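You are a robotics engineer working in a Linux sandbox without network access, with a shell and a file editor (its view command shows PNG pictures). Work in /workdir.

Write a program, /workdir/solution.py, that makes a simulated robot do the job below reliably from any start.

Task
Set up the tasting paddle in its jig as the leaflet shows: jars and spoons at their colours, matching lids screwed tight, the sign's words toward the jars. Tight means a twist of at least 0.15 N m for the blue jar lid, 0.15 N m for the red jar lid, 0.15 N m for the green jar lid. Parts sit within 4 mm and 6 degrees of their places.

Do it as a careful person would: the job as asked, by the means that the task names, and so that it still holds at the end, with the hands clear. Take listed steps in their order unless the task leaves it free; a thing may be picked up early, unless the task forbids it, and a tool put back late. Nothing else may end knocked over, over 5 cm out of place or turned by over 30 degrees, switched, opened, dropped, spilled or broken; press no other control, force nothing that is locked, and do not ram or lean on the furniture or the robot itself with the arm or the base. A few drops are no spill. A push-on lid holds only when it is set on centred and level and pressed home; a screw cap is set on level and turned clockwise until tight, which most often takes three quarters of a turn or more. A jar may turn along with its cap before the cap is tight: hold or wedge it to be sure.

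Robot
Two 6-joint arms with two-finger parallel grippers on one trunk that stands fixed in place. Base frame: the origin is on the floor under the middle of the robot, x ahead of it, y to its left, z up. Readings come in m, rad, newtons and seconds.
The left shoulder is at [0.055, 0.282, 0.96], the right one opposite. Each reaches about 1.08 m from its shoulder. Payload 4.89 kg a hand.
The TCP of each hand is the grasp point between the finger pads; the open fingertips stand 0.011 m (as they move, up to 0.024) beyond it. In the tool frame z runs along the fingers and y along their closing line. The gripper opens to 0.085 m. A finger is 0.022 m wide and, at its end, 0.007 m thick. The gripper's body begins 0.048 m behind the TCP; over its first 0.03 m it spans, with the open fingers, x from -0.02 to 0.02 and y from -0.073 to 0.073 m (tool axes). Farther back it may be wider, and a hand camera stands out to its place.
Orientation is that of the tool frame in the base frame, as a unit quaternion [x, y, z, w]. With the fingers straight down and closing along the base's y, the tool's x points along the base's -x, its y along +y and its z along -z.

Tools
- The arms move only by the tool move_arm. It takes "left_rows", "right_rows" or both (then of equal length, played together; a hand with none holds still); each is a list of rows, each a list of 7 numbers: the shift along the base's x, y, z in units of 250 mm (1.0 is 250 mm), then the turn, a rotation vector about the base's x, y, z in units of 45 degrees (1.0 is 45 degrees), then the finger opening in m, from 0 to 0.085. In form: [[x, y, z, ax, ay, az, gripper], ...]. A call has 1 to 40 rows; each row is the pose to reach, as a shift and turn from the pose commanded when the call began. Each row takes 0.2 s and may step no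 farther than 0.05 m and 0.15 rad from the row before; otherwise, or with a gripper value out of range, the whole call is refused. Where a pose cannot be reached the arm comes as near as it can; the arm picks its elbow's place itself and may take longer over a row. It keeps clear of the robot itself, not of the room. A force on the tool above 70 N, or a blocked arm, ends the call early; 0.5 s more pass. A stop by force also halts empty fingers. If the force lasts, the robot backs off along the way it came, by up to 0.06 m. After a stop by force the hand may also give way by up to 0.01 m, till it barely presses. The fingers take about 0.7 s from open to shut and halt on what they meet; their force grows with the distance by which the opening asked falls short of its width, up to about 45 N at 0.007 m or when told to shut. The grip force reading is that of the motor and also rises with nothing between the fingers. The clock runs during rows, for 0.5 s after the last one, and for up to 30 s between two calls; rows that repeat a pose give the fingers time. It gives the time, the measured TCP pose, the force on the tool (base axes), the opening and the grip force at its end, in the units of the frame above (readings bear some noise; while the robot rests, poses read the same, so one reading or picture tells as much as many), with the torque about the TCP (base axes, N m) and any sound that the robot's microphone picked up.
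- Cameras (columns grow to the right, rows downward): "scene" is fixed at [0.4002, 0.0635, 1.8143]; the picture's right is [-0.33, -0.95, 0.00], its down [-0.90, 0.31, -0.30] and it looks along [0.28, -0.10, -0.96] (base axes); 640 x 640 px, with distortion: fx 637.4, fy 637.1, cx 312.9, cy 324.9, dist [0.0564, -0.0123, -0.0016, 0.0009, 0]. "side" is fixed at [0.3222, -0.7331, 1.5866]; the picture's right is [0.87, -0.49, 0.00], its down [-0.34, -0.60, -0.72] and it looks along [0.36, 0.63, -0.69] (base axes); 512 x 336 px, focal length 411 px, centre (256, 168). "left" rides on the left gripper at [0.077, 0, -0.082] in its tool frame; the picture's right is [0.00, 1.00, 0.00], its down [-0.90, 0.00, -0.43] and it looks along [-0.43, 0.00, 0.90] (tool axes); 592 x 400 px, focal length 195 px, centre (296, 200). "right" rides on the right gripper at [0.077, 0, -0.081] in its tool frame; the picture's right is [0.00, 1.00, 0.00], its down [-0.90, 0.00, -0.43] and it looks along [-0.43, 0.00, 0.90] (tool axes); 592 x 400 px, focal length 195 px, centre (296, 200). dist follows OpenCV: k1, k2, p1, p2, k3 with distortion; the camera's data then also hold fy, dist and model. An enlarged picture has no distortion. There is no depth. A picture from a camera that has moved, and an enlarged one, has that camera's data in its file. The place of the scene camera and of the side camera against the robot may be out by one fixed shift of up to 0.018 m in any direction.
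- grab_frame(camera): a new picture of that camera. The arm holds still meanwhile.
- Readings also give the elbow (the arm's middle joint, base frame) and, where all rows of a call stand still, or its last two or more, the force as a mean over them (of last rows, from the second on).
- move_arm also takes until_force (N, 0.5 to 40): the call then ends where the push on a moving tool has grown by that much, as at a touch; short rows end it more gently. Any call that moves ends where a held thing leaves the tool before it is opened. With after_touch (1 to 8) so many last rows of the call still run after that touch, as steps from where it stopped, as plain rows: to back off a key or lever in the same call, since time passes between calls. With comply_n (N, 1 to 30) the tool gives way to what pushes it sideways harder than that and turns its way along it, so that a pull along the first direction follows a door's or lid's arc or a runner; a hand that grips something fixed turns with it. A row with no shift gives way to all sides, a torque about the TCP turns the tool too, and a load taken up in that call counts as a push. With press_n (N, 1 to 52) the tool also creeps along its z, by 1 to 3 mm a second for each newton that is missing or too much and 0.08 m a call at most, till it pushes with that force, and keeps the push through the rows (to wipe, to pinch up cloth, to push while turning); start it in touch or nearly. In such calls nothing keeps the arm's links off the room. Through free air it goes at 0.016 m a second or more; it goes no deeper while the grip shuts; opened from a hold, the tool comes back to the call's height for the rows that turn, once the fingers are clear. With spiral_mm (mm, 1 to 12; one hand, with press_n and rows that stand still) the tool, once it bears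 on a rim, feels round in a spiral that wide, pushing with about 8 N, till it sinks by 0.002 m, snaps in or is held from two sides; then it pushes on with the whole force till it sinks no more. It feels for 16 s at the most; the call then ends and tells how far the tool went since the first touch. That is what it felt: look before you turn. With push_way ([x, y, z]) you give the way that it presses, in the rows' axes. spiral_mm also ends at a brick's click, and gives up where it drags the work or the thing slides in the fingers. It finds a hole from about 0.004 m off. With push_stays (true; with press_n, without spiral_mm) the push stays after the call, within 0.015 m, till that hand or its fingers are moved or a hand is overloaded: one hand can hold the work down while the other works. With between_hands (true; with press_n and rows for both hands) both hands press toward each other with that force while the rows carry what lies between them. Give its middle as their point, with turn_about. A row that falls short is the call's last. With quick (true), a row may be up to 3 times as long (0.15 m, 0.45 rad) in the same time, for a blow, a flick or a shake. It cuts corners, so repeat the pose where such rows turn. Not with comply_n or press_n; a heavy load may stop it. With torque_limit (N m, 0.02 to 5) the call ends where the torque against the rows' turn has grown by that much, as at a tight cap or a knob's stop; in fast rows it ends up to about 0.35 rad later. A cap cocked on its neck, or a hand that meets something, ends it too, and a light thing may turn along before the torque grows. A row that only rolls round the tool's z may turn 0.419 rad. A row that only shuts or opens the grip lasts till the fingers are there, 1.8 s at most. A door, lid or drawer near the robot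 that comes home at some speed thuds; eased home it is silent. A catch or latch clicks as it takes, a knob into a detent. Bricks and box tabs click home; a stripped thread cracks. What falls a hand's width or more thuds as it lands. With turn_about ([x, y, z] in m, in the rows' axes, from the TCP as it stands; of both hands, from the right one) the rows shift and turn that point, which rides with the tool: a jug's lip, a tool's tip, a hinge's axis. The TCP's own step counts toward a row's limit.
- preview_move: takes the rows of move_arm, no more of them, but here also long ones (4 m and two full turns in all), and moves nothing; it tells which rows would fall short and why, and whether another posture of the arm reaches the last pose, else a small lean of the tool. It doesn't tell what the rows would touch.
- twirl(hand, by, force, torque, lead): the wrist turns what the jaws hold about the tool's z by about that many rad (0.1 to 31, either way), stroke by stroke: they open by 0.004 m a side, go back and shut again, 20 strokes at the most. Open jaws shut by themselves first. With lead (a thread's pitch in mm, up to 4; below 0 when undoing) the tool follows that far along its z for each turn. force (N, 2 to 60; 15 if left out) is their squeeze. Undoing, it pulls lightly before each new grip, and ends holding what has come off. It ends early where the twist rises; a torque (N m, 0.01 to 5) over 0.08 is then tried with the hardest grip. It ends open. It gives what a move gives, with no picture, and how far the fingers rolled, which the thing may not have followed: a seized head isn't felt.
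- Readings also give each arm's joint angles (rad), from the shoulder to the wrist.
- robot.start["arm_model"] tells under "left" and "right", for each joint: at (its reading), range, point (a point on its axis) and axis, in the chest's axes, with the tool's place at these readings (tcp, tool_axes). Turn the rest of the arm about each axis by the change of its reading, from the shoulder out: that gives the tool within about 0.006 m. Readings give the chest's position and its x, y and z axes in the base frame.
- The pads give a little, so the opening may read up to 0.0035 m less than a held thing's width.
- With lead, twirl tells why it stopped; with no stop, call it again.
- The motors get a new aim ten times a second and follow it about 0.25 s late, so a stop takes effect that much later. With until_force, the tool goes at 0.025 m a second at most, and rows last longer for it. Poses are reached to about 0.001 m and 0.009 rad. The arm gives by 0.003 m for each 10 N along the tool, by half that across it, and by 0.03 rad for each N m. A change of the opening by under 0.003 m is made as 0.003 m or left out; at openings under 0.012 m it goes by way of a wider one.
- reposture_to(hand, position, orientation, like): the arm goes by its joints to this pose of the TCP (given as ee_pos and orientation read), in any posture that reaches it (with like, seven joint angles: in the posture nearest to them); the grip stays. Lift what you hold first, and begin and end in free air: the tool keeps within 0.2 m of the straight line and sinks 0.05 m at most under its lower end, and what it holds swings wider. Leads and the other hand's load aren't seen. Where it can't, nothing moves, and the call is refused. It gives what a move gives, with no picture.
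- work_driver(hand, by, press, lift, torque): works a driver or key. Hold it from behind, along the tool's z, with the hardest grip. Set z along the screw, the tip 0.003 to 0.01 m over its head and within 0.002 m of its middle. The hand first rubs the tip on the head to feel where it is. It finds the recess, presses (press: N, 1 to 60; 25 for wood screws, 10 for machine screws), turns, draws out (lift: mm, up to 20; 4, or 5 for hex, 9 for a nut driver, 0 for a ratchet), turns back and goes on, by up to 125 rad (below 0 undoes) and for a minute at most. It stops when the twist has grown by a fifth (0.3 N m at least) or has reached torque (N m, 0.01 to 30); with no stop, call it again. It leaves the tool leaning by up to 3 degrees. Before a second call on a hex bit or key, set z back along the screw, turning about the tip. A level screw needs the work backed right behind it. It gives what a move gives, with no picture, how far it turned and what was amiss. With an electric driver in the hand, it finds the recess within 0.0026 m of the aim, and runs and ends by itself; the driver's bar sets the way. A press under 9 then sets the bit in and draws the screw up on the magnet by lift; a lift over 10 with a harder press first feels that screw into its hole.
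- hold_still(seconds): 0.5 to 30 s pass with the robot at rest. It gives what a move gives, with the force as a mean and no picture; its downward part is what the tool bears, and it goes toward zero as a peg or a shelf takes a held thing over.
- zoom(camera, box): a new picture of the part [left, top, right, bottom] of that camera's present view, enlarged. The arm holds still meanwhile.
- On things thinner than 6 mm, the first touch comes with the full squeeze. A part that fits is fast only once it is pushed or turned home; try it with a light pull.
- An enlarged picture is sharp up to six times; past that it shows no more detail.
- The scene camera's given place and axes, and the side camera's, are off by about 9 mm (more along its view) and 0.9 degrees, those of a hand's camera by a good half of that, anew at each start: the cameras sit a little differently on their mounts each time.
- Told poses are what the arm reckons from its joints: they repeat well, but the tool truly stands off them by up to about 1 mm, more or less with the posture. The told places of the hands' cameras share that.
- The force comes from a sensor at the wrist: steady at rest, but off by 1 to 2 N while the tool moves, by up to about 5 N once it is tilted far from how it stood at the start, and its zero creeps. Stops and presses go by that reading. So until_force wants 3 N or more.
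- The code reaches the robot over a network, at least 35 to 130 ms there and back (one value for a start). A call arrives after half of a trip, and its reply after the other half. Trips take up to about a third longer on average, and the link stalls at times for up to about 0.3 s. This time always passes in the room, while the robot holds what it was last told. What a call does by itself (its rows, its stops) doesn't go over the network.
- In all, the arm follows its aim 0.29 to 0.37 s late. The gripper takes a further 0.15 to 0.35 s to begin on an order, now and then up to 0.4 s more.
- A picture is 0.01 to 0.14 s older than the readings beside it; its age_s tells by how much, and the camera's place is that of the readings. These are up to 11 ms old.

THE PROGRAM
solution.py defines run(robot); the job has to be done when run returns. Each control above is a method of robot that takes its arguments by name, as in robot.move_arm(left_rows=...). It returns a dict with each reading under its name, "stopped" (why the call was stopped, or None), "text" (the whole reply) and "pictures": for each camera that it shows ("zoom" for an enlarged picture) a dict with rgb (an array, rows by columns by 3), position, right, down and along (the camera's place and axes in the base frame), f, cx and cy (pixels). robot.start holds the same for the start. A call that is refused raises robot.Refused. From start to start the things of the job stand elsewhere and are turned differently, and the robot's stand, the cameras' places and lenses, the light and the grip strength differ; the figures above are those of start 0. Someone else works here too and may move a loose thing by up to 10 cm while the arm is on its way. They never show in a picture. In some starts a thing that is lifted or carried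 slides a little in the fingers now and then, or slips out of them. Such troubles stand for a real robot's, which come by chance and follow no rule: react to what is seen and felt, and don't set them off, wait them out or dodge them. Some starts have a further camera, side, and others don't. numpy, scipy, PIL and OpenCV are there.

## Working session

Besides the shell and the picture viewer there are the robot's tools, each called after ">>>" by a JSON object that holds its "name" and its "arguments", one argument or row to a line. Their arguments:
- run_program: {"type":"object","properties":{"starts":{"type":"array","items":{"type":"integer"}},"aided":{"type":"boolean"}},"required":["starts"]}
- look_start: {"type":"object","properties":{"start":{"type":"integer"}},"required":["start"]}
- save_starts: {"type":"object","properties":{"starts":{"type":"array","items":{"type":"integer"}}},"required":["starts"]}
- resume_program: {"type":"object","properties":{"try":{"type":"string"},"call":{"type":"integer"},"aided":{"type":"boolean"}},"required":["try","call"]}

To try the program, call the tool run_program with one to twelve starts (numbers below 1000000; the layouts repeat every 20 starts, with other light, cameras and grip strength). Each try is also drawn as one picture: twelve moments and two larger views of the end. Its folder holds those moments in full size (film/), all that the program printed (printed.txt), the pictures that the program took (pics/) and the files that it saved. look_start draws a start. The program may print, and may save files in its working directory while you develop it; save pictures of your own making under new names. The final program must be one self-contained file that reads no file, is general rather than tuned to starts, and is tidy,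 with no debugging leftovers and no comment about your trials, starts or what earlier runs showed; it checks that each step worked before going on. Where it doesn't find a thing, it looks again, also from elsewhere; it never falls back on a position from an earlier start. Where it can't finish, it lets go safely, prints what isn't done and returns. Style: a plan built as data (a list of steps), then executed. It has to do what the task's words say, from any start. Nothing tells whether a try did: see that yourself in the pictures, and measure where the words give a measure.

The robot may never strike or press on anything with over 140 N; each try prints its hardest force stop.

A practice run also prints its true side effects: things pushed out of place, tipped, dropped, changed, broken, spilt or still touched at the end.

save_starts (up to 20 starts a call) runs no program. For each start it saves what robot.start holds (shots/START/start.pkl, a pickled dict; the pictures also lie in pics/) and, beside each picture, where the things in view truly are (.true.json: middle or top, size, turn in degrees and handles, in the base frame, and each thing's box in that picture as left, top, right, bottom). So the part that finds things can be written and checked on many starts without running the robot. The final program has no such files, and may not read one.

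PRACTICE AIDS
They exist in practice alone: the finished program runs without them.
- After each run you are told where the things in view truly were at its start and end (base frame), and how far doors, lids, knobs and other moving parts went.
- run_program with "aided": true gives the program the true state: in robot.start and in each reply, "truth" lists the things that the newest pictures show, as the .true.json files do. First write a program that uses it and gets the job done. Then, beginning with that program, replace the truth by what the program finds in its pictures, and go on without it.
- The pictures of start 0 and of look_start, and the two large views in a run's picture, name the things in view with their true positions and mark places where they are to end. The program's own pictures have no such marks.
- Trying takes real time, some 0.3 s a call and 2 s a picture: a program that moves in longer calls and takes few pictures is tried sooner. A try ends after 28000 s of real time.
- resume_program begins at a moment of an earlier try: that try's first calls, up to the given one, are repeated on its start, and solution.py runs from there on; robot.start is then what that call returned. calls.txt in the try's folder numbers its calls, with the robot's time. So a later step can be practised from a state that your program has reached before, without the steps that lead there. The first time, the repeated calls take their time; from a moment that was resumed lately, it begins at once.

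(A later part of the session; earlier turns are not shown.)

```bash
cd /workdir; wc -l src/*.py; ls runs | tail -20
```

```text
  129 src/a_geometry.py
  176 src/b_arm.py
  204 src/c_view.py
  232 src/d_things.py
  167 src/e_bench.py
  180 src/f_moves.py
  353 src/g_job.py
   28 src/h_plan.py
 1469 total
009_start4
010_start9
011_start9
012_start9
013_start9
014_start0
014_start13
014_start2
014_start4
014_start7
014_start9
015_start4
016_start0
016_start13
016_start2
016_start4
016_start5
016_start7
016_start8
016_start9
```

```bash
cd /workdir; cat src/a_geometry.py src/b_arm.py
```

```text
from functools import lru_cache
from itertools import islice, permutations, product

import cv2
import numpy as np
from scipy.spatial import ConvexHull
from scipy.spatial.transform import Rotation

DEG = np.pi / 180
X, Y, Z = np.eye(3)


class Trouble(Exception):
    """A step did not work out; the message says how."""


class DeadEnd(Trouble):
    """A trouble that trying again is unlikely to mend."""


# ---------------------------------------------------------------- geometry
# A pose is a 4 x 4 matrix. Lengths are in m and angles in rad.

def pose(place=(0, 0, 0), axes=None):
    matrix = np.eye(4)
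    matrix[:3, 3] = place
    if axes is not None:
        matrix[:3, :3] = axes
    return matrix


def shift(x=0.0, y=0.0, z=0.0):
    return pose((x, y, z))


def turn(vector):
    return pose(axes=cv2.Rodrigues(np.asarray(vector, float))[0])


def nudge(six):
    """The pose of a shift (first three numbers) and a rotation vector."""
    return pose(six[:3]) @ turn(six[3:])


def rotation_vector(axes):
    return Rotation.from_matrix(axes[:3, :3]).as_rotvec()


def carry(matrix, points):
    return np.asarray(points, float) @ matrix[:3, :3].T + matrix[:3, 3]


def inverse(matrix):
    return pose(-matrix[:3, 3] @ matrix[:3, :3], matrix[:3, :3].T)


def length(vector):
    return float(np.linalg.norm(vector))


def unit(vector):
    return vector / max(length(vector), 1e-12)


def tilt_of(matrix):
    return float(np.arccos(np.clip(matrix[2, 2], -1, 1)))


def yaw_of(matrix):
    return float(np.arctan2(matrix[1, 0] - matrix[0, 1], matrix[0, 0] + matrix[1, 1]))


def ring(radius, height, angles):
    return np.stack([radius * np.cos(angles), radius * np.sin(angles), np.full(len(angles), height)], 1)


def pointing(yaw=0.0, lean=0.0):
    """The tool pointing down, turned by yaw and leant about its closing line away from its camera."""
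    return turn(Z * yaw) @ turn(Y * (np.pi - lean))


def box(xs, ys, zs):
    return np.array(list(product(xs, ys, zs)), float)


def block(half_x, half_y, low, high):
    return box((-half_x, half_x), (-half_y, half_y), (low, high))


def drum(radius, low, high):
    return np.vstack([ring(radius / np.cos(15 * DEG), height, np.arange(12) * 30 * DEG) for height in (low, high)])


def skin(bodies, spacing):
    """Points spread over the faces of convex bodies."""
    points = []
    for corners in bodies:
        for a, b, c in corners[ConvexHull(corners).simplices]:
            count = int(max(length(a - b), length(b - c), length(c - a)) / spacing) + 1
            i, j = np.triu_indices(count + 1)
            points.append(a + np.outer(i, b - a) / count + np.outer(count - j, c - a) / count)
    points = np.vstack(bodies + points)
    thinned = np.unique(np.round(points / spacing), axis=0, return_index=True)[1]
    return np.vstack(bodies + [points[thinned]])


class Solids:
    """Convex bodies, each given by its corners."""

    def __init__(self, bodies):
        faces = [np.unique(ConvexHull(corners).equations.round(6), axis=0) for corners in bodies]
        self.firsts = np.cumsum([0] + [len(each) for each in faces[:-1]])
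        self.faces = np.vstack(faces).astype(np.float32)

    def heights(self, points):
        return self.faces[:, :3] @ np.asarray(points, np.float32).reshape(-1, 3).T + self.faces[:, 3:]

    def gap(self, points):
        """The least distance of the points from the bodies, on the safe side; below zero inside."""
        heights = self.heights(points)
        return float(min(each.max(0).min() for each in np.split(heights, self.firsts[1:])))

    def hide(self, eye, points, margin=0.0):
        """Which points the bodies hide from the eye."""
        near, far = self.heights(points) - margin, self.heights(eye) - margin
        crossing = near / np.where(near == far, 1e-9, near - far)
        enter = np.maximum.reduceat(np.where(near > 0, np.where(far > 0, 2, crossing), 0), self.firsts)
        leave = np.minimum.reduceat(np.where(far > 0, crossing, 1), self.firsts)
        return (enter < leave).any(0)


# ---------------------------------------------------------------- the arms

WIDE_OPEN = 0.085
FREE_JOINTS = [0, 1, 3, 4, 5, 6]


def fingertip(opening):
    """How far the fingertips stand beyond the TCP."""
    return float(np.sqrt(0.057 ** 2 - (opening / 2 - 0.0062) ** 2) - 0.033)


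def hand_pieces(opening):
    """The fingers, the gripper's body and its fittings as convex bodies in the tool's frame."""
    face, tip = opening / 2, fingertip(opening)
    elbow = 0.064 + 0.012 * opening / WIDE_OPEN
    pad = [(face, tip), (face + 0.007, tip), (face + 0.0135, tip - 0.006), (face + 0.0135, tip - 0.04), (face, tip - 0.04)]
    knuckle = [(face, tip - 0.04), (face + 0.031, tip - 0.044), (elbow, tip - 0.09), (elbow, -0.095), (0.004, -0.095)]
    fingers = [np.array([(x, y * side, z) for x in (-half, half) for y, z in profile])
               for half, profile in ((0.011, pad), (0.0195, knuckle)) for side in (-1, 1)]
    return fingers + [block(0.02, 0.03, -0.095, -0.048), drum(0.041, -0.2, -0.08),
                      box((-0.062, -0.035), (-0.02, 0.02), (-0.073, -0.12)),
                      box((0.03, 0.1), (-0.018, 0.018), (-0.078, -0.125))]


@lru_cache(maxsize=None)
def hand_points(millimetres):
    pieces = hand_pieces(millimetres / 1000)
    return np.vstack([skin(pieces[:2], 0.005), skin(pieces[2:], 0.011)])


class Arm:
    """One arm: its kinematics, its camera, the pose last asked of it and its moves."""

    def __init__(self, robot, side):
        self.robot, self.side = robot, side
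        self.sign = 1 if side == "left" else -1
        self.reading = robot.start
        self.model = {key: np.array(robot.start["arm_model"][side][key], float)
                      for key in ("at", "range", "point", "axis", "tcp", "tool_axes")}
        self.chest = pose(robot.start["chest position"], np.array(robot.start["chest axes"]).T)
        self.goal = self.measured
        self.grip = min(self.opening, WIDE_OPEN)
        self.lens = View(robot.start["pictures"][side])
        self.mount = inverse(self.goal) @ self.lens.pose
        self.mount_error, self.white = np.eye(4), np.ones(3)
        self.rest = shift(0.45, 0.5 * self.sign, 1.05) @ pointing()
        self.load = None        # the part in the fingers, and its pose in the tool's frame
        self.origin = None      # where that part was lifted from

    def read(self, name):
        return np.array(self.reading[f"{self.side}_{name}"], float)

    @property
    def measured(self):
        return pose(self.read("ee_pos"), Rotation.from_quat(self.read("orientation")).as_matrix())

    @property
    def opening(self):
        return float(self.read("opening"))

    @property
    def joints(self):
        return self.read("joint angles")

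    def forward(self, joints):
        """The tool's pose, and a point on and the direction of each joint's axis."""
        link, points, axes = self.chest, [], []
        for point, axis, angle in zip(self.model["point"], self.model["axis"], joints - self.model["at"]):
            points.append(carry(link, point))
            axes.append(link[:3, :3] @ axis)
            step = turn(axis * angle)
            step[:3, 3] = point - step[:3, :3] @ point
            link = link @ step
        return link @ pose(self.model["tcp"], self.model["tool_axes"].T), np.array(points), np.array(axes)

    def solve(self, target):
        """Joint angles for a tool pose, well inside their ranges and short of a straight elbow, or None."""
        joints = self.model["at"].copy()
        joints[6] = joints[0] - yaw_of(target @ inverse(pointing()))
        for _ in range(14):
            tool, points, axes = self.forward(joints)
            miss = np.r_[target[:3, 3] - tool[:3, 3], rotation_vector(target @ inverse(tool))]
            if length(miss) < 5e-4:
                low, high = self.model["range"][FREE_JOINTS].T
                inside = np.all((joints[FREE_JOINTS] > low + 0.1) & (joints[FREE_JOINTS] < high - 0.1))
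                return joints if inside and joints[3] > 0.35 and np.sin(joints[5]) > 0.35 else None
            jacobian = np.vstack([np.cross(axes, tool[:3, 3] - points).T, axes.T])[:, FREE_JOINTS]
            step = np.linalg.solve(jacobian.T @ jacobian + 1e-4 * np.eye(6), jacobian.T @ miss)
            joints[FREE_JOINTS] += step * min(1.0, 0.6 / np.abs(step).max())
            joints[3] = max(joints[3], 0.15)
        return None

    def spine(self, joints):
        """Points along the middle of the links, from the elbow to the gripper."""
        tool, points, _ = self.forward(joints)
        corners = [*points[3:6], carry(tool, -0.242 * Z), carry(tool, -0.15 * Z)]
        return np.vstack([np.linspace(start, end, int(length(end - start) / 0.04) + 2)
                          for start, end in zip(corners, corners[1:])])

    def points(self, opening=None):
        """Points on the hand and on what it holds, in the tool's frame."""
        points = hand_points(round(1000 * (self.opening if opening is None else opening)))
        return points if self.load is None else np.vstack([points, carry(self.load[1], self.load[0].points)])

    def aim(self, target, yaw, slant, distance):
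        """The tool pose in which the camera looks at a point, at a slant from above, with the fingers out of the way."""
        sight = self.mount[:3, :3] @ unit(np.array([0, -0.25, 1]))
        tool = pointing(yaw, slant - np.arctan2(-sight[0], sight[2]))
        return pose(target - tool[:3, :3] @ (self.mount[:3, 3] + sight * distance)) @ tool

    def look(self, target, radius):
        """An enlarged picture of what lies within a radius of a point."""
        local = carry(inverse(self.goal @ self.mount @ self.mount_error), target)
        half = self.lens.size / 2 * np.clip(2 * radius * self.lens.focal[1] / local[2] / self.lens.size[1], 1 / 6, 1)
        middle = np.clip(self.lens.pixels(local), half, self.lens.size - half)
        reply = self.robot.zoom(camera=self.side, box=[int(round(k)) for k in (*(middle - half), *(middle + half))])
        view = View(reply["pictures"]["zoom"], self.mount_error, self.white)
        view.hands = [carry(self.goal, piece) for piece in hand_pieces(self.opening)[:5]]
        return view

    def rows(self, poses):
        """Poses as the rows of a call."""
        rows, last = [], np.zeros(3)
        for each in poses:
            spin = rotation_vector(each[:3, :3] @ self.goal[:3, :3].T)
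            other = spin - 2 * np.pi * unit(spin)
            last = other if length(other - last) < length(spin - last) else spin
            rows.append([*((each[:3, 3] - self.goal[:3, 3]) / 0.25).tolist(), *(last / (45 * DEG)).tolist(), self.grip])
        return {f"{self.side}_rows": rows}

    def can_play(self, poses):
        """Whether the robot can follow the poses without falling short or meeting itself."""
        some = [poses[k] for k in np.linspace(0, len(poses) - 1, min(len(poses), 40)).round().astype(int)]
        return "every row is in reach" in self.robot.preview_move(**self.rows(some))["text"]

    def play(self, poses, **options):
        """Follow the poses. Gives the reason of an early stop, or None."""
        for first in range(0, len(poses), 40):
            batch = poses[first:first + 40]
            self.reading = self.robot.move_arm(**self.rows(batch), **options)
            stopped, self.goal = self.reading["stopped"], batch[-1].copy()
            if "press_n" in options:
                self.goal[2, 3] = self.measured[2, 3]
            miss = inverse(self.goal) @ self.measured
            astray = length(miss[:3, 3]) > 0.015
            off = length(miss[:3, 3]) > 0.0015 or length(rotation_vector(miss)) > 0.8 * DEG
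            if stopped or astray or off and "press_n" not in options:
                self.goal = self.measured
            if stopped or astray:
                return stopped or "the arm fell short"
        return None

    @staticmethod
    def line(start, end, step=0.035, angle_step=0.11):
        """Poses from start to end that begin and end gently and turn the way the wrist allows."""
        down = inverse(pointing())
        yaws = [yaw_of(each @ down) for each in (start, end)]
        leans = [turn(-Z * yaw) @ pose(axes=each[:3, :3]) for yaw, each in zip(yaws, (start, end))]
        between = rotation_vector(leans[1] @ inverse(leans[0]))
        way = end[:3, 3] - start[:3, 3]
        span = max(length(way) / step, (abs(yaws[1] - yaws[0]) + length(between)) / angle_step)
        count = int(np.ceil(1.25 * span)) + 1
        speeds = np.minimum(1, np.minimum(np.arange(1, count + 1), np.arange(count, 0, -1)) / max(1, count / 5))
        return [pose(start[:3, 3] + way * t) @ turn(Z * (yaws[0] + (yaws[1] - yaws[0]) * t)) @ turn(between * t) @ leans[0]
                for t in np.cumsum(speeds) / speeds.sum()]

    def go(self, end, step=0.035, **options):
        poses = self.line(self.goal, end, step)
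        return self.play(poses + poses[-1:], **options)

        if abs(opening - self.grip) > 1e-4:
            self.grip = float(opening)
            self.play([self.goal] * 2)
```

```bash
cd /workdir; cat src/d_things.py src/e_bench.py
```

```text
# ---------------------------------------------------------------- the things

PADDLE_LEVEL = 0.774                            # about the height of the paddle's top
TABLE, BOARD, SEAT = -0.034, -0.026, -0.016     # the table, the board and the seats' floors, from that top
ROW_PITCH, LABEL_X = 0.078, -0.0513
ALL_ROUND = np.arange(-180, 180, 15) * DEG


class Paddle:
    """The paddle. Its frame sits in the middle of its top, with the labels toward -x."""

    def __init__(self, where, colours):
        self.pose = where
        self.rows = dict(zip(colours, (ROW_PITCH, 0.0, -ROW_PITCH)))

    @classmethod
    def find(cls, view):
        """Look for three labels of different colours in a row."""
        spots = {colour: [view.on_level(middle, PADDLE_LEVEL) for middle, area in view.blobs(colour, PADDLE_LEVEL)
                          if 2e-4 < area < 1.6e-3] for colour in COLOUR_LEVELS}
        best, found = 0.02, None
        for colours in permutations(COLOUR_LEVELS):
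            for left, middle, right in product(*(spots[colour] for colour in colours)):
                way = unit(left - right)
                misfit = length(left - middle - ROW_PITCH * way) + length(middle - right - ROW_PITCH * way)
                if misfit < best and way[1] > 0:
                    where = pose((left + middle + right) / 3, np.stack([np.cross(way, Z), way, Z], 1)) @ shift(-LABEL_X)
                    best, found = misfit, cls(where, colours)
        return found

    def at(self, x, y, z):
        return carry(self.pose, (x, y, z))

    def white(self, view):
        """The colour cast with which a view shows the white board in front of the paddle."""
        spots = view.project(carry(self.pose, box(np.linspace(-0.15, -0.09, 5), np.linspace(-0.15, 0.15, 15), (BOARD,))))
        columns, rows = spots[view.frames(spots)].astype(int).T
        shades = view.rgb[rows, columns] + 1.0
        return shades / shades.mean(1, keepdims=True)

    def outline(self, eye):
        edges = Outline()
        for colour, y in self.rows.items():
            edges.rectangle(colour, np.array([LABEL_X, y, 0]), X * 0.0075, Y * 0.031)
            edges.rectangle(colour, np.array([0.0105, y - 0.034, 0]), X * 0.0025, Y * 0.007)
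            edges.rectangle("dark", np.array([0.018, y - 0.034, 0]), X * 0.003, Y * 0.0065)
        edges.rectangle("dark", np.array([0.048, 0, 0]), X * 0.003, Y * 0.0455)
        for out, half, run in ((X, 0.065, Y * 0.115), (-X, 0.065, Y * 0.115), (Y, 0.135, X * 0.045), (-Y, 0.135, X * 0.045)):
            if eye @ out < half:
                edges.segment("dark", out * half - run, out * half + run, out, 0.006)
        return edges

    def patches(self, colour):
        """The label and the tag of a colour."""
        y = self.rows[colour]
        return [carry(self.pose @ shift(LABEL_X, y), block(0.0075, 0.031, -0.001, 0)),
                carry(self.pose @ shift(0.0105, y - 0.034), block(0.0025, 0.007, -0.001, 0))]

    def bodies(self):
        """The paddle and its jig."""
        return [carry(self.pose, each) for each in (block(0.065, 0.135, TABLE, 0), block(0.075, 0.145, TABLE, -0.01))]

    def ground(self, point):
        """The height of the paddle, the board or the table under a point."""
        x, y, _ = carry(inverse(self.pose), point)
        on_paddle, on_board = abs(x) < 0.065 and abs(y) < 0.135, -0.195 < x < 0.125 and abs(y) < 0.37
        return self.pose[2, 3] + (0 if on_paddle else BOARD if on_board else TABLE)

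    def surroundings(self):
        """The board, the table, and the space in which the leaflet stands."""
        leaflet = np.vstack([box((0.135, 0.5), (-0.4, 0.4), (TABLE,)), box((0.21, 0.5), (-0.4, 0.4), (0.25,))])
        return [carry(self.pose, each) for each in (box((-0.185, 0.115), (-0.36, 0.36), (TABLE, BOARD)),
                                                    box((-0.26, 0.6), (-1, 1), (-0.1, TABLE)), leaflet)]


def tipped(height, tilt, every):
    """Ways of resting, tilted toward all sides, with the middle at a height above the board."""
    return [turn(Z * yaw) @ shift(z=height) @ turn(Y * tilt) for yaw in ALL_ROUND[::every]]


class Part:
    """A loose part. Its frame sits in its middle, with z upward once it is in place."""

    good_fit = 0.58     # the share of its outline that must show

    def __init__(self, colour):
        self.colour = colour
        self.name = f"{colour} {type(self).__name__.lower()}"
        self.pose = self.last_seen = None
        self.seated = False
        self.points = skin(self.pieces, 0.006)

    def lose(self, where=None):
        """Note that the part is no longer where it was last seen."""
        self.last_seen, self.pose = (self.pose if where is None else where)[:3, 3], None

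    def bodies(self, where=None):
        return [carry(self.pose if where is None else where, piece) for piece in self.pieces]

    def grasp(self, yaw, lean, width, lowest):
        """The tool's pose in the part's frame, with the fingers reaching down to a given height."""
        pivot = lowest + 0.008 * np.cos(lean) + 0.011 * abs(np.sin(lean))
        return shift(z=pivot) @ pointing(yaw, lean) @ shift(z=0.008 - fingertip(width))


class RoundPart(Part):
    turns = ALL_ROUND
    holder = None

    def grasps(self):
        """Groups of grasps, each with its width and cost; those of a group differ only by a turn of the part."""
        for lean in self.leans * DEG:
            yield self.width, abs(lean) / (15 * DEG), [self.grasp(yaw, lean, self.width, self.lowest) for yaw in ALL_ROUND]

    def seat(self, paddle):
        return paddle.pose @ shift(-0.0162, paddle.rows[self.colour], self.seat_height)

    @staticmethod
    def tidy(where):
        """The same place and axis with y level; what is nearly upright stands flat."""
        if tilt_of(where) < 7 * DEG:
            return pose(where[:3, 3])
        axis = where[:3, 2]
        level = unit(np.cross(Z, axis))
        return pose(where[:3, 3], np.stack([np.cross(level, axis), level, axis], 1))


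class Jar(RoundPart):
    pieces = [drum(0.022, -0.025, 0.025)]
    width, half_height, seat_height, sink = 0.044, 0.025, SEAT + 0.025, -SEAT
    rests = [shift(z=0.025), shift(z=0.017)] + tipped(0.022, 17 * DEG, 3) + tipped(0.018, 90 * DEG, 1)
    lowest, leans = -0.003, np.array([0, 10, -10, 20, -20, 30, -30, 45, -45, 55, -55])
    band, disc, good_fit = (-0.0074, 0.0092), (0.0173, 0.0232), 0.5

    def outline(self, eye):
        edges = Outline()
        facing, half = facing_side(0.022, eye)
        front = facing + np.linspace(-0.85, 0.85, 21) * half
        edges.arc(self.colour, 0.022, self.band[0], front, (0, -1))
        edges.arc(self.colour, 0.022, self.band[1], front, (0, 1))
        edges.flanks(self.colour, 0.022, *self.band, eye)
        if eye[2] > 0.03:
            edges.arc("amber", *self.disc, facing + np.pi + np.linspace(-1.3, 1.3, 17), (1, 1))
        if abs(eye[2]) < 0.7 * length(eye[:2]):
            edges.flanks("amber", self.disc[0], 0.016, 0.023, eye)
            edges.flanks("amber", 0.02, -0.02, -0.01, eye)
        return edges


class Lid(RoundPart):
    pieces = [drum(0.023, -0.007, 0.007)]
    width, half_height, seat_height, sink = 0.046, 0.007, SEAT + 0.051, 0.0
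    rests = [shift(z=0.007), shift(z=-0.001)] + tipped(0.005, 18 * DEG, 3)
    lowest, leans = -0.004, np.array([0, 10, -10, 20, -20, 30, -30])
    tight = False

    def outline(self, eye):
        edges = Outline()
        facing, half = facing_side(0.0227, eye)
        top = (0.0227, 0.0052) if length(eye[:2]) < eye[2] else (0.021, 0.007)
        edges.arc(self.colour, *top, facing + np.pi + np.linspace(-0.7, 0.7, 23) * (np.pi - half), (1, 1))
        edges.arc(self.colour, 0.0227, 0.0052, facing + np.pi + np.array([-0.95, -0.87, 0.87, 0.95]) * (np.pi - half), (1, 1))
        if half > 0.5:
            edges.arc(self.colour, 0.0227, -0.0071, facing + np.linspace(-0.9, 0.9, 25) * half, (1, -1))
            edges.flanks(self.colour, 0.0227, -0.007, 0.005, eye)
        return edges


class FlatPart(Part):
    turns = [0.0]
    sink = -SEAT

    def grasps(self):
        """Groups of one grasp each, with its width and cost."""
        for lean, yaw in product(np.array([0, 10, -10, 20, -20, 30, -30]) * DEG, (90 * DEG, -90 * DEG)):
            yield self.width, abs(lean) / (15 * DEG), [self.grasp(yaw, lean, self.width, self.lowest)]

    @staticmethod
    def tidy(where):
        return where


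class Spoon(FlatPart):
    bowl = [(0.0036, 0.0495), (0.0091, 0.042), (0.012, 0.031), (0.0092, 0.021)]
    pieces = [block(0.0025, 0.006, -0.0495, 0.02),
              np.array([(x, y * side, z) for y, z in bowl for side in (-1, 1) for x in (-0.0025, 0.0025)])]
    holder = block(0.016, 0.031, -0.0495, -0.0315)
    width, half_height, lowest = 0.006, 0.0495, 0.017
    rests = [shift(z=0.0495)] + tipped(0.002, 90 * DEG, 1)

    def seat(self, paddle):
        return paddle.pose @ shift(0.018, paddle.rows[self.colour] - 0.034, SEAT + self.half_height)

    def outline(self, eye):
        edges = Outline()
        for sx, sy in product((-1, 1), repeat=2):
            if (sx * eye[0] > 0.0025) != (sy * eye[1] > 0.006):
                corner = np.array([0.0025 * sx, 0.006 * sy, 0])
                edges.segment(self.colour, corner - Z * 0.0495, corner + Z * 0.016, (sx, sy, 0))
        for out, half, run in ((X, 0.0025, Y * 0.006), (-X, 0.0025, Y * 0.006), (Y, 0.006, X * 0.0025), (-Y, 0.006, X * 0.0025)):
            if (eye @ out > half) != (eye[2] < -0.0495):
                middle = out * half - Z * 0.0495
                edges.segment(self.colour, middle - run, middle + run, out - Z, 0.002)
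        if abs(eye[0]) > 0.4 * length(eye):
            rim = np.array([(0, -y, z) for y, z in self.bowl[::-1]] + [(0, y, z) for y, z in self.bowl])
            for start, end in zip(rim, rim[1:]):
                edges.segment(self.colour, start, end, np.cross(X, end - start), 0.002)
        return edges


class Sign(FlatPart):
    """Its print is on the side toward -x."""

    pieces = [block(0.0025, 0.045, -0.0525, 0.0525)]
    holder = block(0.016, 0.066, -0.0525, -0.0345)
    width, half_height, lowest = 0.005, 0.0525, 0.022
    rests = tipped(0.0525, 0, 1) + tipped(0.002, 90 * DEG, 1)

    def __init__(self):
        super().__init__("red")
        self.name = "sign"

    def seat(self, paddle):
        return paddle.pose @ shift(0.048, 0, SEAT + self.half_height)

    def outline(self, eye):
        edges = Outline()
        if -eye[0] > 0.15 * length(eye):
            edges.rectangle("red", np.array([-0.0026, 0, 0.0167]), Y * 0.042, Z * 0.0326)
        return edges


# ---------------------------------------------------------------- what stands where

REACHES = (0.004, 0.003, 0.002, 0.0014, 0.001)
GOOD_FIT = 0.6


def fit_pose(model, views, guess, spreads, reaches, frame=None):
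    """A thing's pose near a guess, and how well it fits in each view. The spreads are along the frame's axes."""
    frame = pose(guess[:3, 3]) if frame is None else frame
    befores, after = [inverse(view.pose) @ frame for view in views], inverse(frame) @ guess

    def placing(numbers):
        moved = nudge(numbers) @ after
        return [before @ moved for before in befores]

    numbers, shares = fit_edges(views, model.outline, placing, spreads, reaches)
    return frame @ nudge(numbers) @ after, shares


class Bench:
    """The paddle, the loose parts and what the pictures tell of them."""

    def __init__(self, paddle):
        self.paddle = paddle
        self.parts = {part.name: part for part in
                      [kind(colour) for kind in (Lid, Spoon) for colour in COLOUR_LEVELS] + [Sign()] +
                      [Jar(colour) for colour in COLOUR_LEVELS]}
        self.holders = {}

    def bodies(self, *left_out):
        """Whatever stands on the board or the table."""
        bodies = list(self.holders.values()) + ([] if self.paddle in left_out else self.paddle.bodies())
        for part in self.parts.values():
            if part.pose is not None and part not in left_out:
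                bodies += part.bodies()
        return bodies

    def obstacles(self, *left_out):
        return Solids(self.paddle.surroundings() + self.bodies(*left_out))

    def screen(self, views, *left_out):
        """Tell the views what may hide a thing in them."""
        for view in views:
            view.screen = Solids(view.hands + self.bodies(*left_out))

    def in_work_area(self, point):
        x, y, z = carry(inverse(self.paddle.pose), point)
        return -0.32 < x < 0.17 and abs(y) < 0.6 and TABLE - 0.01 < z < 0.1

    def in_seat(self, part):
        """Whether a part stands where only its seat can be holding it."""
        off = (part.pose - part.seat(self.paddle))[:3, 3]
        return length(off[:2]) < 0.006 and abs(off[2]) < 0.008 and tilt_of(part.pose) < 10 * DEG

    def shown(self, part, view, where):
        """The share of a part's outline that the view would show."""
        points = part.outline(carry(inverse(where), view.eye)).points
        return view.sees(carry(where, points)).mean() if len(points) else 0.0

    def settle(self, part, where):
        """Note where a part is, and the holder in which it must be standing."""
        part.pose = part.tidy(where)
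        standing = self.paddle.ground(where[:3, 3]) + part.half_height
        if tilt_of(part.pose) == 0 and abs(where[2, 3] - standing) < 0.006:
            part.pose[2, 3] = standing
        away = length((where[:3, 3] - part.seat(self.paddle)[:3, 3])[:2]) > 0.1
        if part.holder is not None and tilt_of(where) < 10 * DEG and away:
            self.holders[part.name] = carry(pose(where[:3, 3]) @ turn(Z * yaw_of(where)), part.holder)

    def fit_resting(self, part, views, guesses):
        """The best fit near any of the guesses, and its quality."""
        shifts = box(np.arange(-7, 8) * 0.002, np.arange(-7, 8) * 0.002, (0,))
        ranked = []
        for guess in guesses:
            scores = sum(contrast(view, part, guess, shifts) for view in views)
            ranked.append((scores.max(), pose(shifts[scores.argmax()]) @ guess))
        ranked.sort(key=lambda entry: -entry[0])
        if part.holder is not None and tilt_of(ranked[0][1]) < 10 * DEG:
            for view in views:
                view.screen = Solids(view.hands + self.bodies(part) + [carry(ranked[0][1], part.holder)])
        spreads = (0.005, 0.005, 0.005) + ((0.15, 0.15, 0.15) if part.holder is None else (0.04, 0.04, 0.15))
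        fits = [fit_pose(part, views, guess, spreads, REACHES) for _, guess in ranked[:4]]
        where, shares = max(fits, key=lambda fit: sum(fit[1]))
        return where, float(np.mean(shares))

    def guesses(self, part, view, pixel):
        """The ways in which a part could be resting to show as a patch around a pixel."""
        on_paddle = self.paddle.ground(view.on_level(pixel, self.paddle.pose[2, 3] + 0.01)) == self.paddle.pose[2, 3]
        for rest, level in product(part.rests, (BOARD, 0) if on_paddle else (BOARD,)):
            where = self.paddle.pose @ shift(z=level) @ rest
            where[:3, 3] = view.on_level(pixel, where[2, 3])
            edges = part.outline(carry(inverse(where), view.eye))
            if len(edges.points):
                middle = carry(where, edges.points[edges.channels == part.colour].mean(0))
                where[:3, 3] += view.on_level(pixel, middle[2]) - middle
                if self.in_work_area(where[:3, 3]):
                    yield where

    def refit(self, part, views):
        """Fit a part where it was last seen. Gives whether it is still there."""
        self.screen(views, part)
        guesses = [part.pose] + ([] if part.holder is not None else
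                                 [pose(part.pose[:3, 3], rest[:3, :3]) for rest in part.rests[1:]])
        where, quality = self.fit_resting(part, views, guesses)
        if quality > part.good_fit:
            self.settle(part, where)
        return quality > part.good_fit

    def observe(self, views):
        """Check the loose parts that the views should show, and find out what other coloured patches are."""
        unsure = []
        for part in self.parts.values():
            if part.seated:
                continue
            self.screen(views, part)
            if part.pose is not None and min(self.shown(part, view, part.pose) for view in views) > 0.6:
                if self.refit(part, views):
                    continue
                part.lose()
            unsure.append(part)
        for colour, view in product(COLOUR_LEVELS, views):
            while self.identify([part for part in unsure if part.colour == colour], view, views, unsure):
                pass

    def identify(self, candidates, view, views, unsure):
        """Find one of the candidates, all of one colour, among the patches that nothing known explains."""
        if not candidates:
            return False
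        colour = candidates[0].colour
        known = self.paddle.patches(colour) + [body for part in self.parts.values() for body in
                                               (part.bodies() if part.colour == colour and part.pose is not None else [])]
        for pixel, _ in view.blobs(colour, self.paddle.pose[2, 3], Solids(known))[:6]:
            fits = []
            for part in candidates:
                self.screen(views, part)
                guesses = list(self.guesses(part, view, pixel))
                if guesses:
                    where, quality = self.fit_resting(part, views, guesses)
                    if quality > part.good_fit and min(self.shown(part, each, where) for each in views) > 0.5:
                        fits.append((quality, part, where))
            if fits:
                _, part, where = max(fits, key=lambda fit: fit[0])
                self.settle(part, where)
                unsure.remove(part)
                return True
        return False

    def follow(self, views):
        """Keep up with the paddle if it has been pushed a little."""
        self.screen(views, self.paddle)
        where, shares = fit_pose(self.paddle, views, self.paddle.pose, (0.006, 0.006, 1e-4, 1e-4, 1e-4, 0.01),
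                                 (0.012, 0.009, 0.006) + REACHES[:3])
        if np.mean(shares) > GOOD_FIT and length((where - self.paddle.pose)[:3, 3]) > 0.003:
            moved, self.paddle.pose = where @ inverse(self.paddle.pose), where
            for part in self.parts.values():
                if part.seated:
                    part.pose = moved @ part.pose

    def anchor(self, view):
        """Put a view's pose right by the paddle, so that a part can be measured against its seat."""
        self.screen([view], self.paddle)
        where, (share,) = fit_pose(self.paddle, [view], self.paddle.pose, [0.0015] * 3 + [0.002] * 3, REACHES)
        if share > 0.4:
            view.pose = self.paddle.pose @ inverse(where) @ view.pose
        return share > 0.4
```

```bash
cd /workdir; cat src/f_moves.py
```

```text
# ---------------------------------------------------------------- moving and looking

TRUNK = box((-0.3, 0.19), (-0.5, 0.5), (0, 1.1))
# Where to search, from the paddle's middle, and the way from which to look.
STATIONS = [(-0.05, 0.28, 0), (-0.05, -0.28, 0), (-0.2, 0.25, -60), (-0.2, -0.25, 60), (-0.12, 0.0, 0),
            (-0.08, 0.42, 40), (-0.08, -0.42, -40), (0.03, 0.12, 0), (0.03, -0.12, 0), (-0.1, 0.25, 80), (-0.1, -0.25, -80)]


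class Worker:
    """Both arms, with clear moves and looks over the bench."""

    def __init__(self, robot):
        self.robot = robot
        self.arms = [Arm(robot, "left"), Arm(robot, "right")]
        self.bench = None
        self.trunk = Solids([TRUNK])

    def other(self, arm):
        return self.arms[arm is self.arms[0]]

    def nearest(self, point):
        """The arm on a point's side of the paddle."""
        return self.arms[int(point[1] < self.bench.paddle.pose[1, 3] / 2)]

    def room(self, arm, tool, obstacles, points):
        """The gap that the arm keeps in a tool pose, and its joint angles; the gap is -1 if it is out of reach."""
        placed = carry(tool, points)
        gap = obstacles.gap(placed)
        joints = arm.solve(tool) if gap > 0 else None
        if joints is None:
            return -1.0, None
        spine = arm.spine(joints)
        return min(gap, obstacles.gap(spine) - 0.06, self.trunk.gap(placed), 0.64 - np.abs(spine[:, 1]).max()), joints

    def clear_ways(self, arm, target):
        """The corners of clear ways to a tool pose, the lowest first; the last one passes high over everything."""
        ends, points = (arm.goal, target), arm.points()
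        shoulder = carry(arm.chest, arm.model["point"][0])

        def over(rise, pull):
            level = max(end[2, 3] for end in ends) + rise
            return [ends[0], *(shift(*(pull * unit((shoulder - end[:3, 3])[:2])), level - end[2, 3]) @ end for end in ends), ends[1]]

        if self.bench is not None:
            obstacles = self.bench.obstacles()
            if self.is_clear(ends, points, obstacles):
                yield ends
            for pull, rise in product((0.0, 0.06), (0.0, 0.02, 0.04, 0.07, 0.1, 0.14)):
                corners = over(rise, pull)
                if all(arm.solve(each) is not None for each in corners[1:3]) and self.is_clear(corners, points, obstacles):
                    yield corners
        yield over(max(0.0, 1.02 - max(end[2, 3] for end in ends)), 0.0)

    def try_travel(self, arm, target):
        """Go to a tool pose, if there is a way. Gives whether there was."""
        if np.allclose(arm.goal, target, atol=1e-3):
            return True
        for corners in islice(self.clear_ways(arm, target), 8):
            poses = [each for a, b in zip(corners, corners[1:]) if not np.allclose(a, b, atol=1e-4)
                     for each in arm.line(a, b, 0.035 if arm.load is None else 0.025)]
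            if arm.can_play(poses):
                stopped = arm.play(poses + [target])
                if stopped:
                    raise Trouble(f"the {arm.side} arm was stopped on its way: {stopped}")
                return True
        return False

    def travel(self, arm, target):
        if not self.try_travel(arm, target):
            raise Trouble(f"the {arm.side} arm found no way")

    @staticmethod
    def is_clear(corners, points, obstacles):
        """Whether a way keeps a good gap, which near its ends need be no more than it is there."""
        ends = [(end[:3, 3], obstacles.gap(carry(end, points)) - 0.003) for end in (corners[0], corners[-1])]
        for a, b in zip(corners, corners[1:]):
            for tool in Arm.line(a, b, 0.015):
                wanted = min([0.016] + [gap + 0.2 * length(tool[:3, 3] - place) for place, gap in ends])
                if obstacles.gap(carry(tool, points)) < wanted:
                    return False
        return True

    def park(self, arm):
        if not np.allclose(arm.goal, arm.rest, atol=0.01):
            self.travel(arm, arm.rest)

    def viewpoints(self, arm, target, ways, slants, distance, *left_out):
        """Tool poses, by the way they look, from which the camera has a free sight of a point."""
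        other = self.other(arm)
        hand = [carry(other.goal, piece) for piece in hand_pieces(other.opening)]
        obstacles, sight = self.bench.obstacles(), Solids(self.bench.bodies(self.bench.paddle, *left_out) + hand)
        limbs = np.vstack([other.spine(other.joints), carry(other.goal, other.points()[::20])])
        for way in ways:
            for slant in slants:
                tool = arm.aim(target, way * DEG, slant * DEG, distance)
                gap, joints = self.room(arm, tool, obstacles, arm.points())
                if gap < 0.025 or sight.hide((tool @ arm.mount)[:3, 3], target)[0]:
                    continue
                own = np.vstack([arm.spine(joints), carry(tool, arm.points()[::20])])
                if np.linalg.norm(own[:, None] - limbs, axis=2).min() > 0.15:
                    yield way, tool
                    break

    def look_twice(self, arm, target, radius, distance, way, *left_out):
        """Two views of a point, from either side of a way if they can be had."""
        self.park(self.other(arm))
        views, used = [], []
        for offsets in ((35, 20, 55, 0, 75, 100, -20), (-35, -20, -55, 0, -75, -100, 55, 75, 100)):
            ways = [way - arm.sign * offset for offset in offsets]
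            ways = [each for each in ways if abs(each) < 150 and all(abs(each - taken) > 45 for taken in used)]
            for found, tool in self.viewpoints(arm, target, ways, (46, 36, 55), distance, *left_out):
                if self.try_travel(arm, tool):
                    views.append(arm.look(target, radius))
                    used.append(found)
                    break
        return views

    def search(self, parts):
        """Look where the parts were last seen, then all over the table, until they are found."""
        paddle = self.bench.paddle
        places = [(np.r_[part.last_seen[:2], paddle.pose[2, 3]], way)
                  for part in parts if part.last_seen is not None for way in (0, 50 * np.sign(part.last_seen[1]))]
        for target, way in places + [(paddle.at(x, y, 0), way) for x, y, way in STATIONS]:
            if all(part.pose is not None for part in parts):
                return
            views = self.look_twice(self.nearest(target), target, 0.17, 0.42, way)
            if len(views) == 2:
                self.bench.observe(views)

    def measure(self, arm, part):
        """Look closely at a loose part. Gives whether it is still about where it was."""
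        for way in (0, -50 * arm.sign):
            views = self.look_twice(arm, part.pose[:3, 3], part.half_height + 0.04, 0.26, way, part)
            if len(views) == 2 and self.bench.refit(part, views):
                return True
        part.lose()
        return False

    def spot_paddle(self):
        """Guesses of where the paddle is: from the fixed cameras, then from the hands'."""
        for camera in ("scene", "side"):
            if camera in self.robot.start["pictures"]:
                yield Paddle.find(View(self.robot.grab_frame(camera=camera)["pictures"][camera]))
        for arm, x in product(self.arms, (0.75, 0.65, 0.85)):
            target = np.array([x, 0.03 * arm.sign, PADDLE_LEVEL])
            self.park(self.other(arm))
            self.travel(arm, shift(z=0.05) @ arm.aim(target, 0, 30 * DEG, 0.42))
            yield Paddle.find(arm.look(target, 0.22))

    def calibrate(self, arm):
        """Learn how the hand's camera sits on its mount, and where the paddle is, from views of the paddle."""
        self.park(self.other(arm))
        paddle, views = self.bench.paddle, []
        for way, slant, distance in ((0, 22, 0.29), (-40, 42, 0.3), (-90, 26, 0.28), (0, 48, 0.32), (0, 6, 0.27),
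                                     (50, 20, 0.28), (90, -8, 0.28)):
            target = paddle.at(-0.015, 0, 0)
            for _, tool in self.viewpoints(arm, target, [way * arm.sign], (slant, slant + 10), distance):
                if self.try_travel(arm, tool):
                    views.append(arm.look(target, 0.105 if abs(way) < 45 else 0.13))
                    if len(views) == 1:
                        paddle = Paddle.find(views[0]) or paddle
        if len(views) < 4:
            return None

        def placing(numbers):
            where = paddle.pose @ nudge(np.r_[numbers[6:9], 0, 0, numbers[9]])
            return [inverse(view.told @ nudge(numbers[:6])) @ where for view in views]

        numbers, shares = fit_edges(views, paddle.outline, placing, [0.006] * 3 + [0.012] * 3 + [0.01] * 3 + [0.02],
                                    (0.018, 0.014, 0.01, 0.008, 0.006, 0.004, 0.003, 0.002, 0.0015, 0.0015))
        if np.median(shares) < GOOD_FIT:
            return None
        arm.mount_error = nudge(numbers[:6])
        paddle.pose = paddle.pose @ nudge(np.r_[numbers[6:9], 0, 0, numbers[9]])
        for view in views:
            view.pose = view.told @ arm.mount_error
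        arm.white = np.median(np.vstack([paddle.white(view) for view in views]), 0)
        return paddle
```

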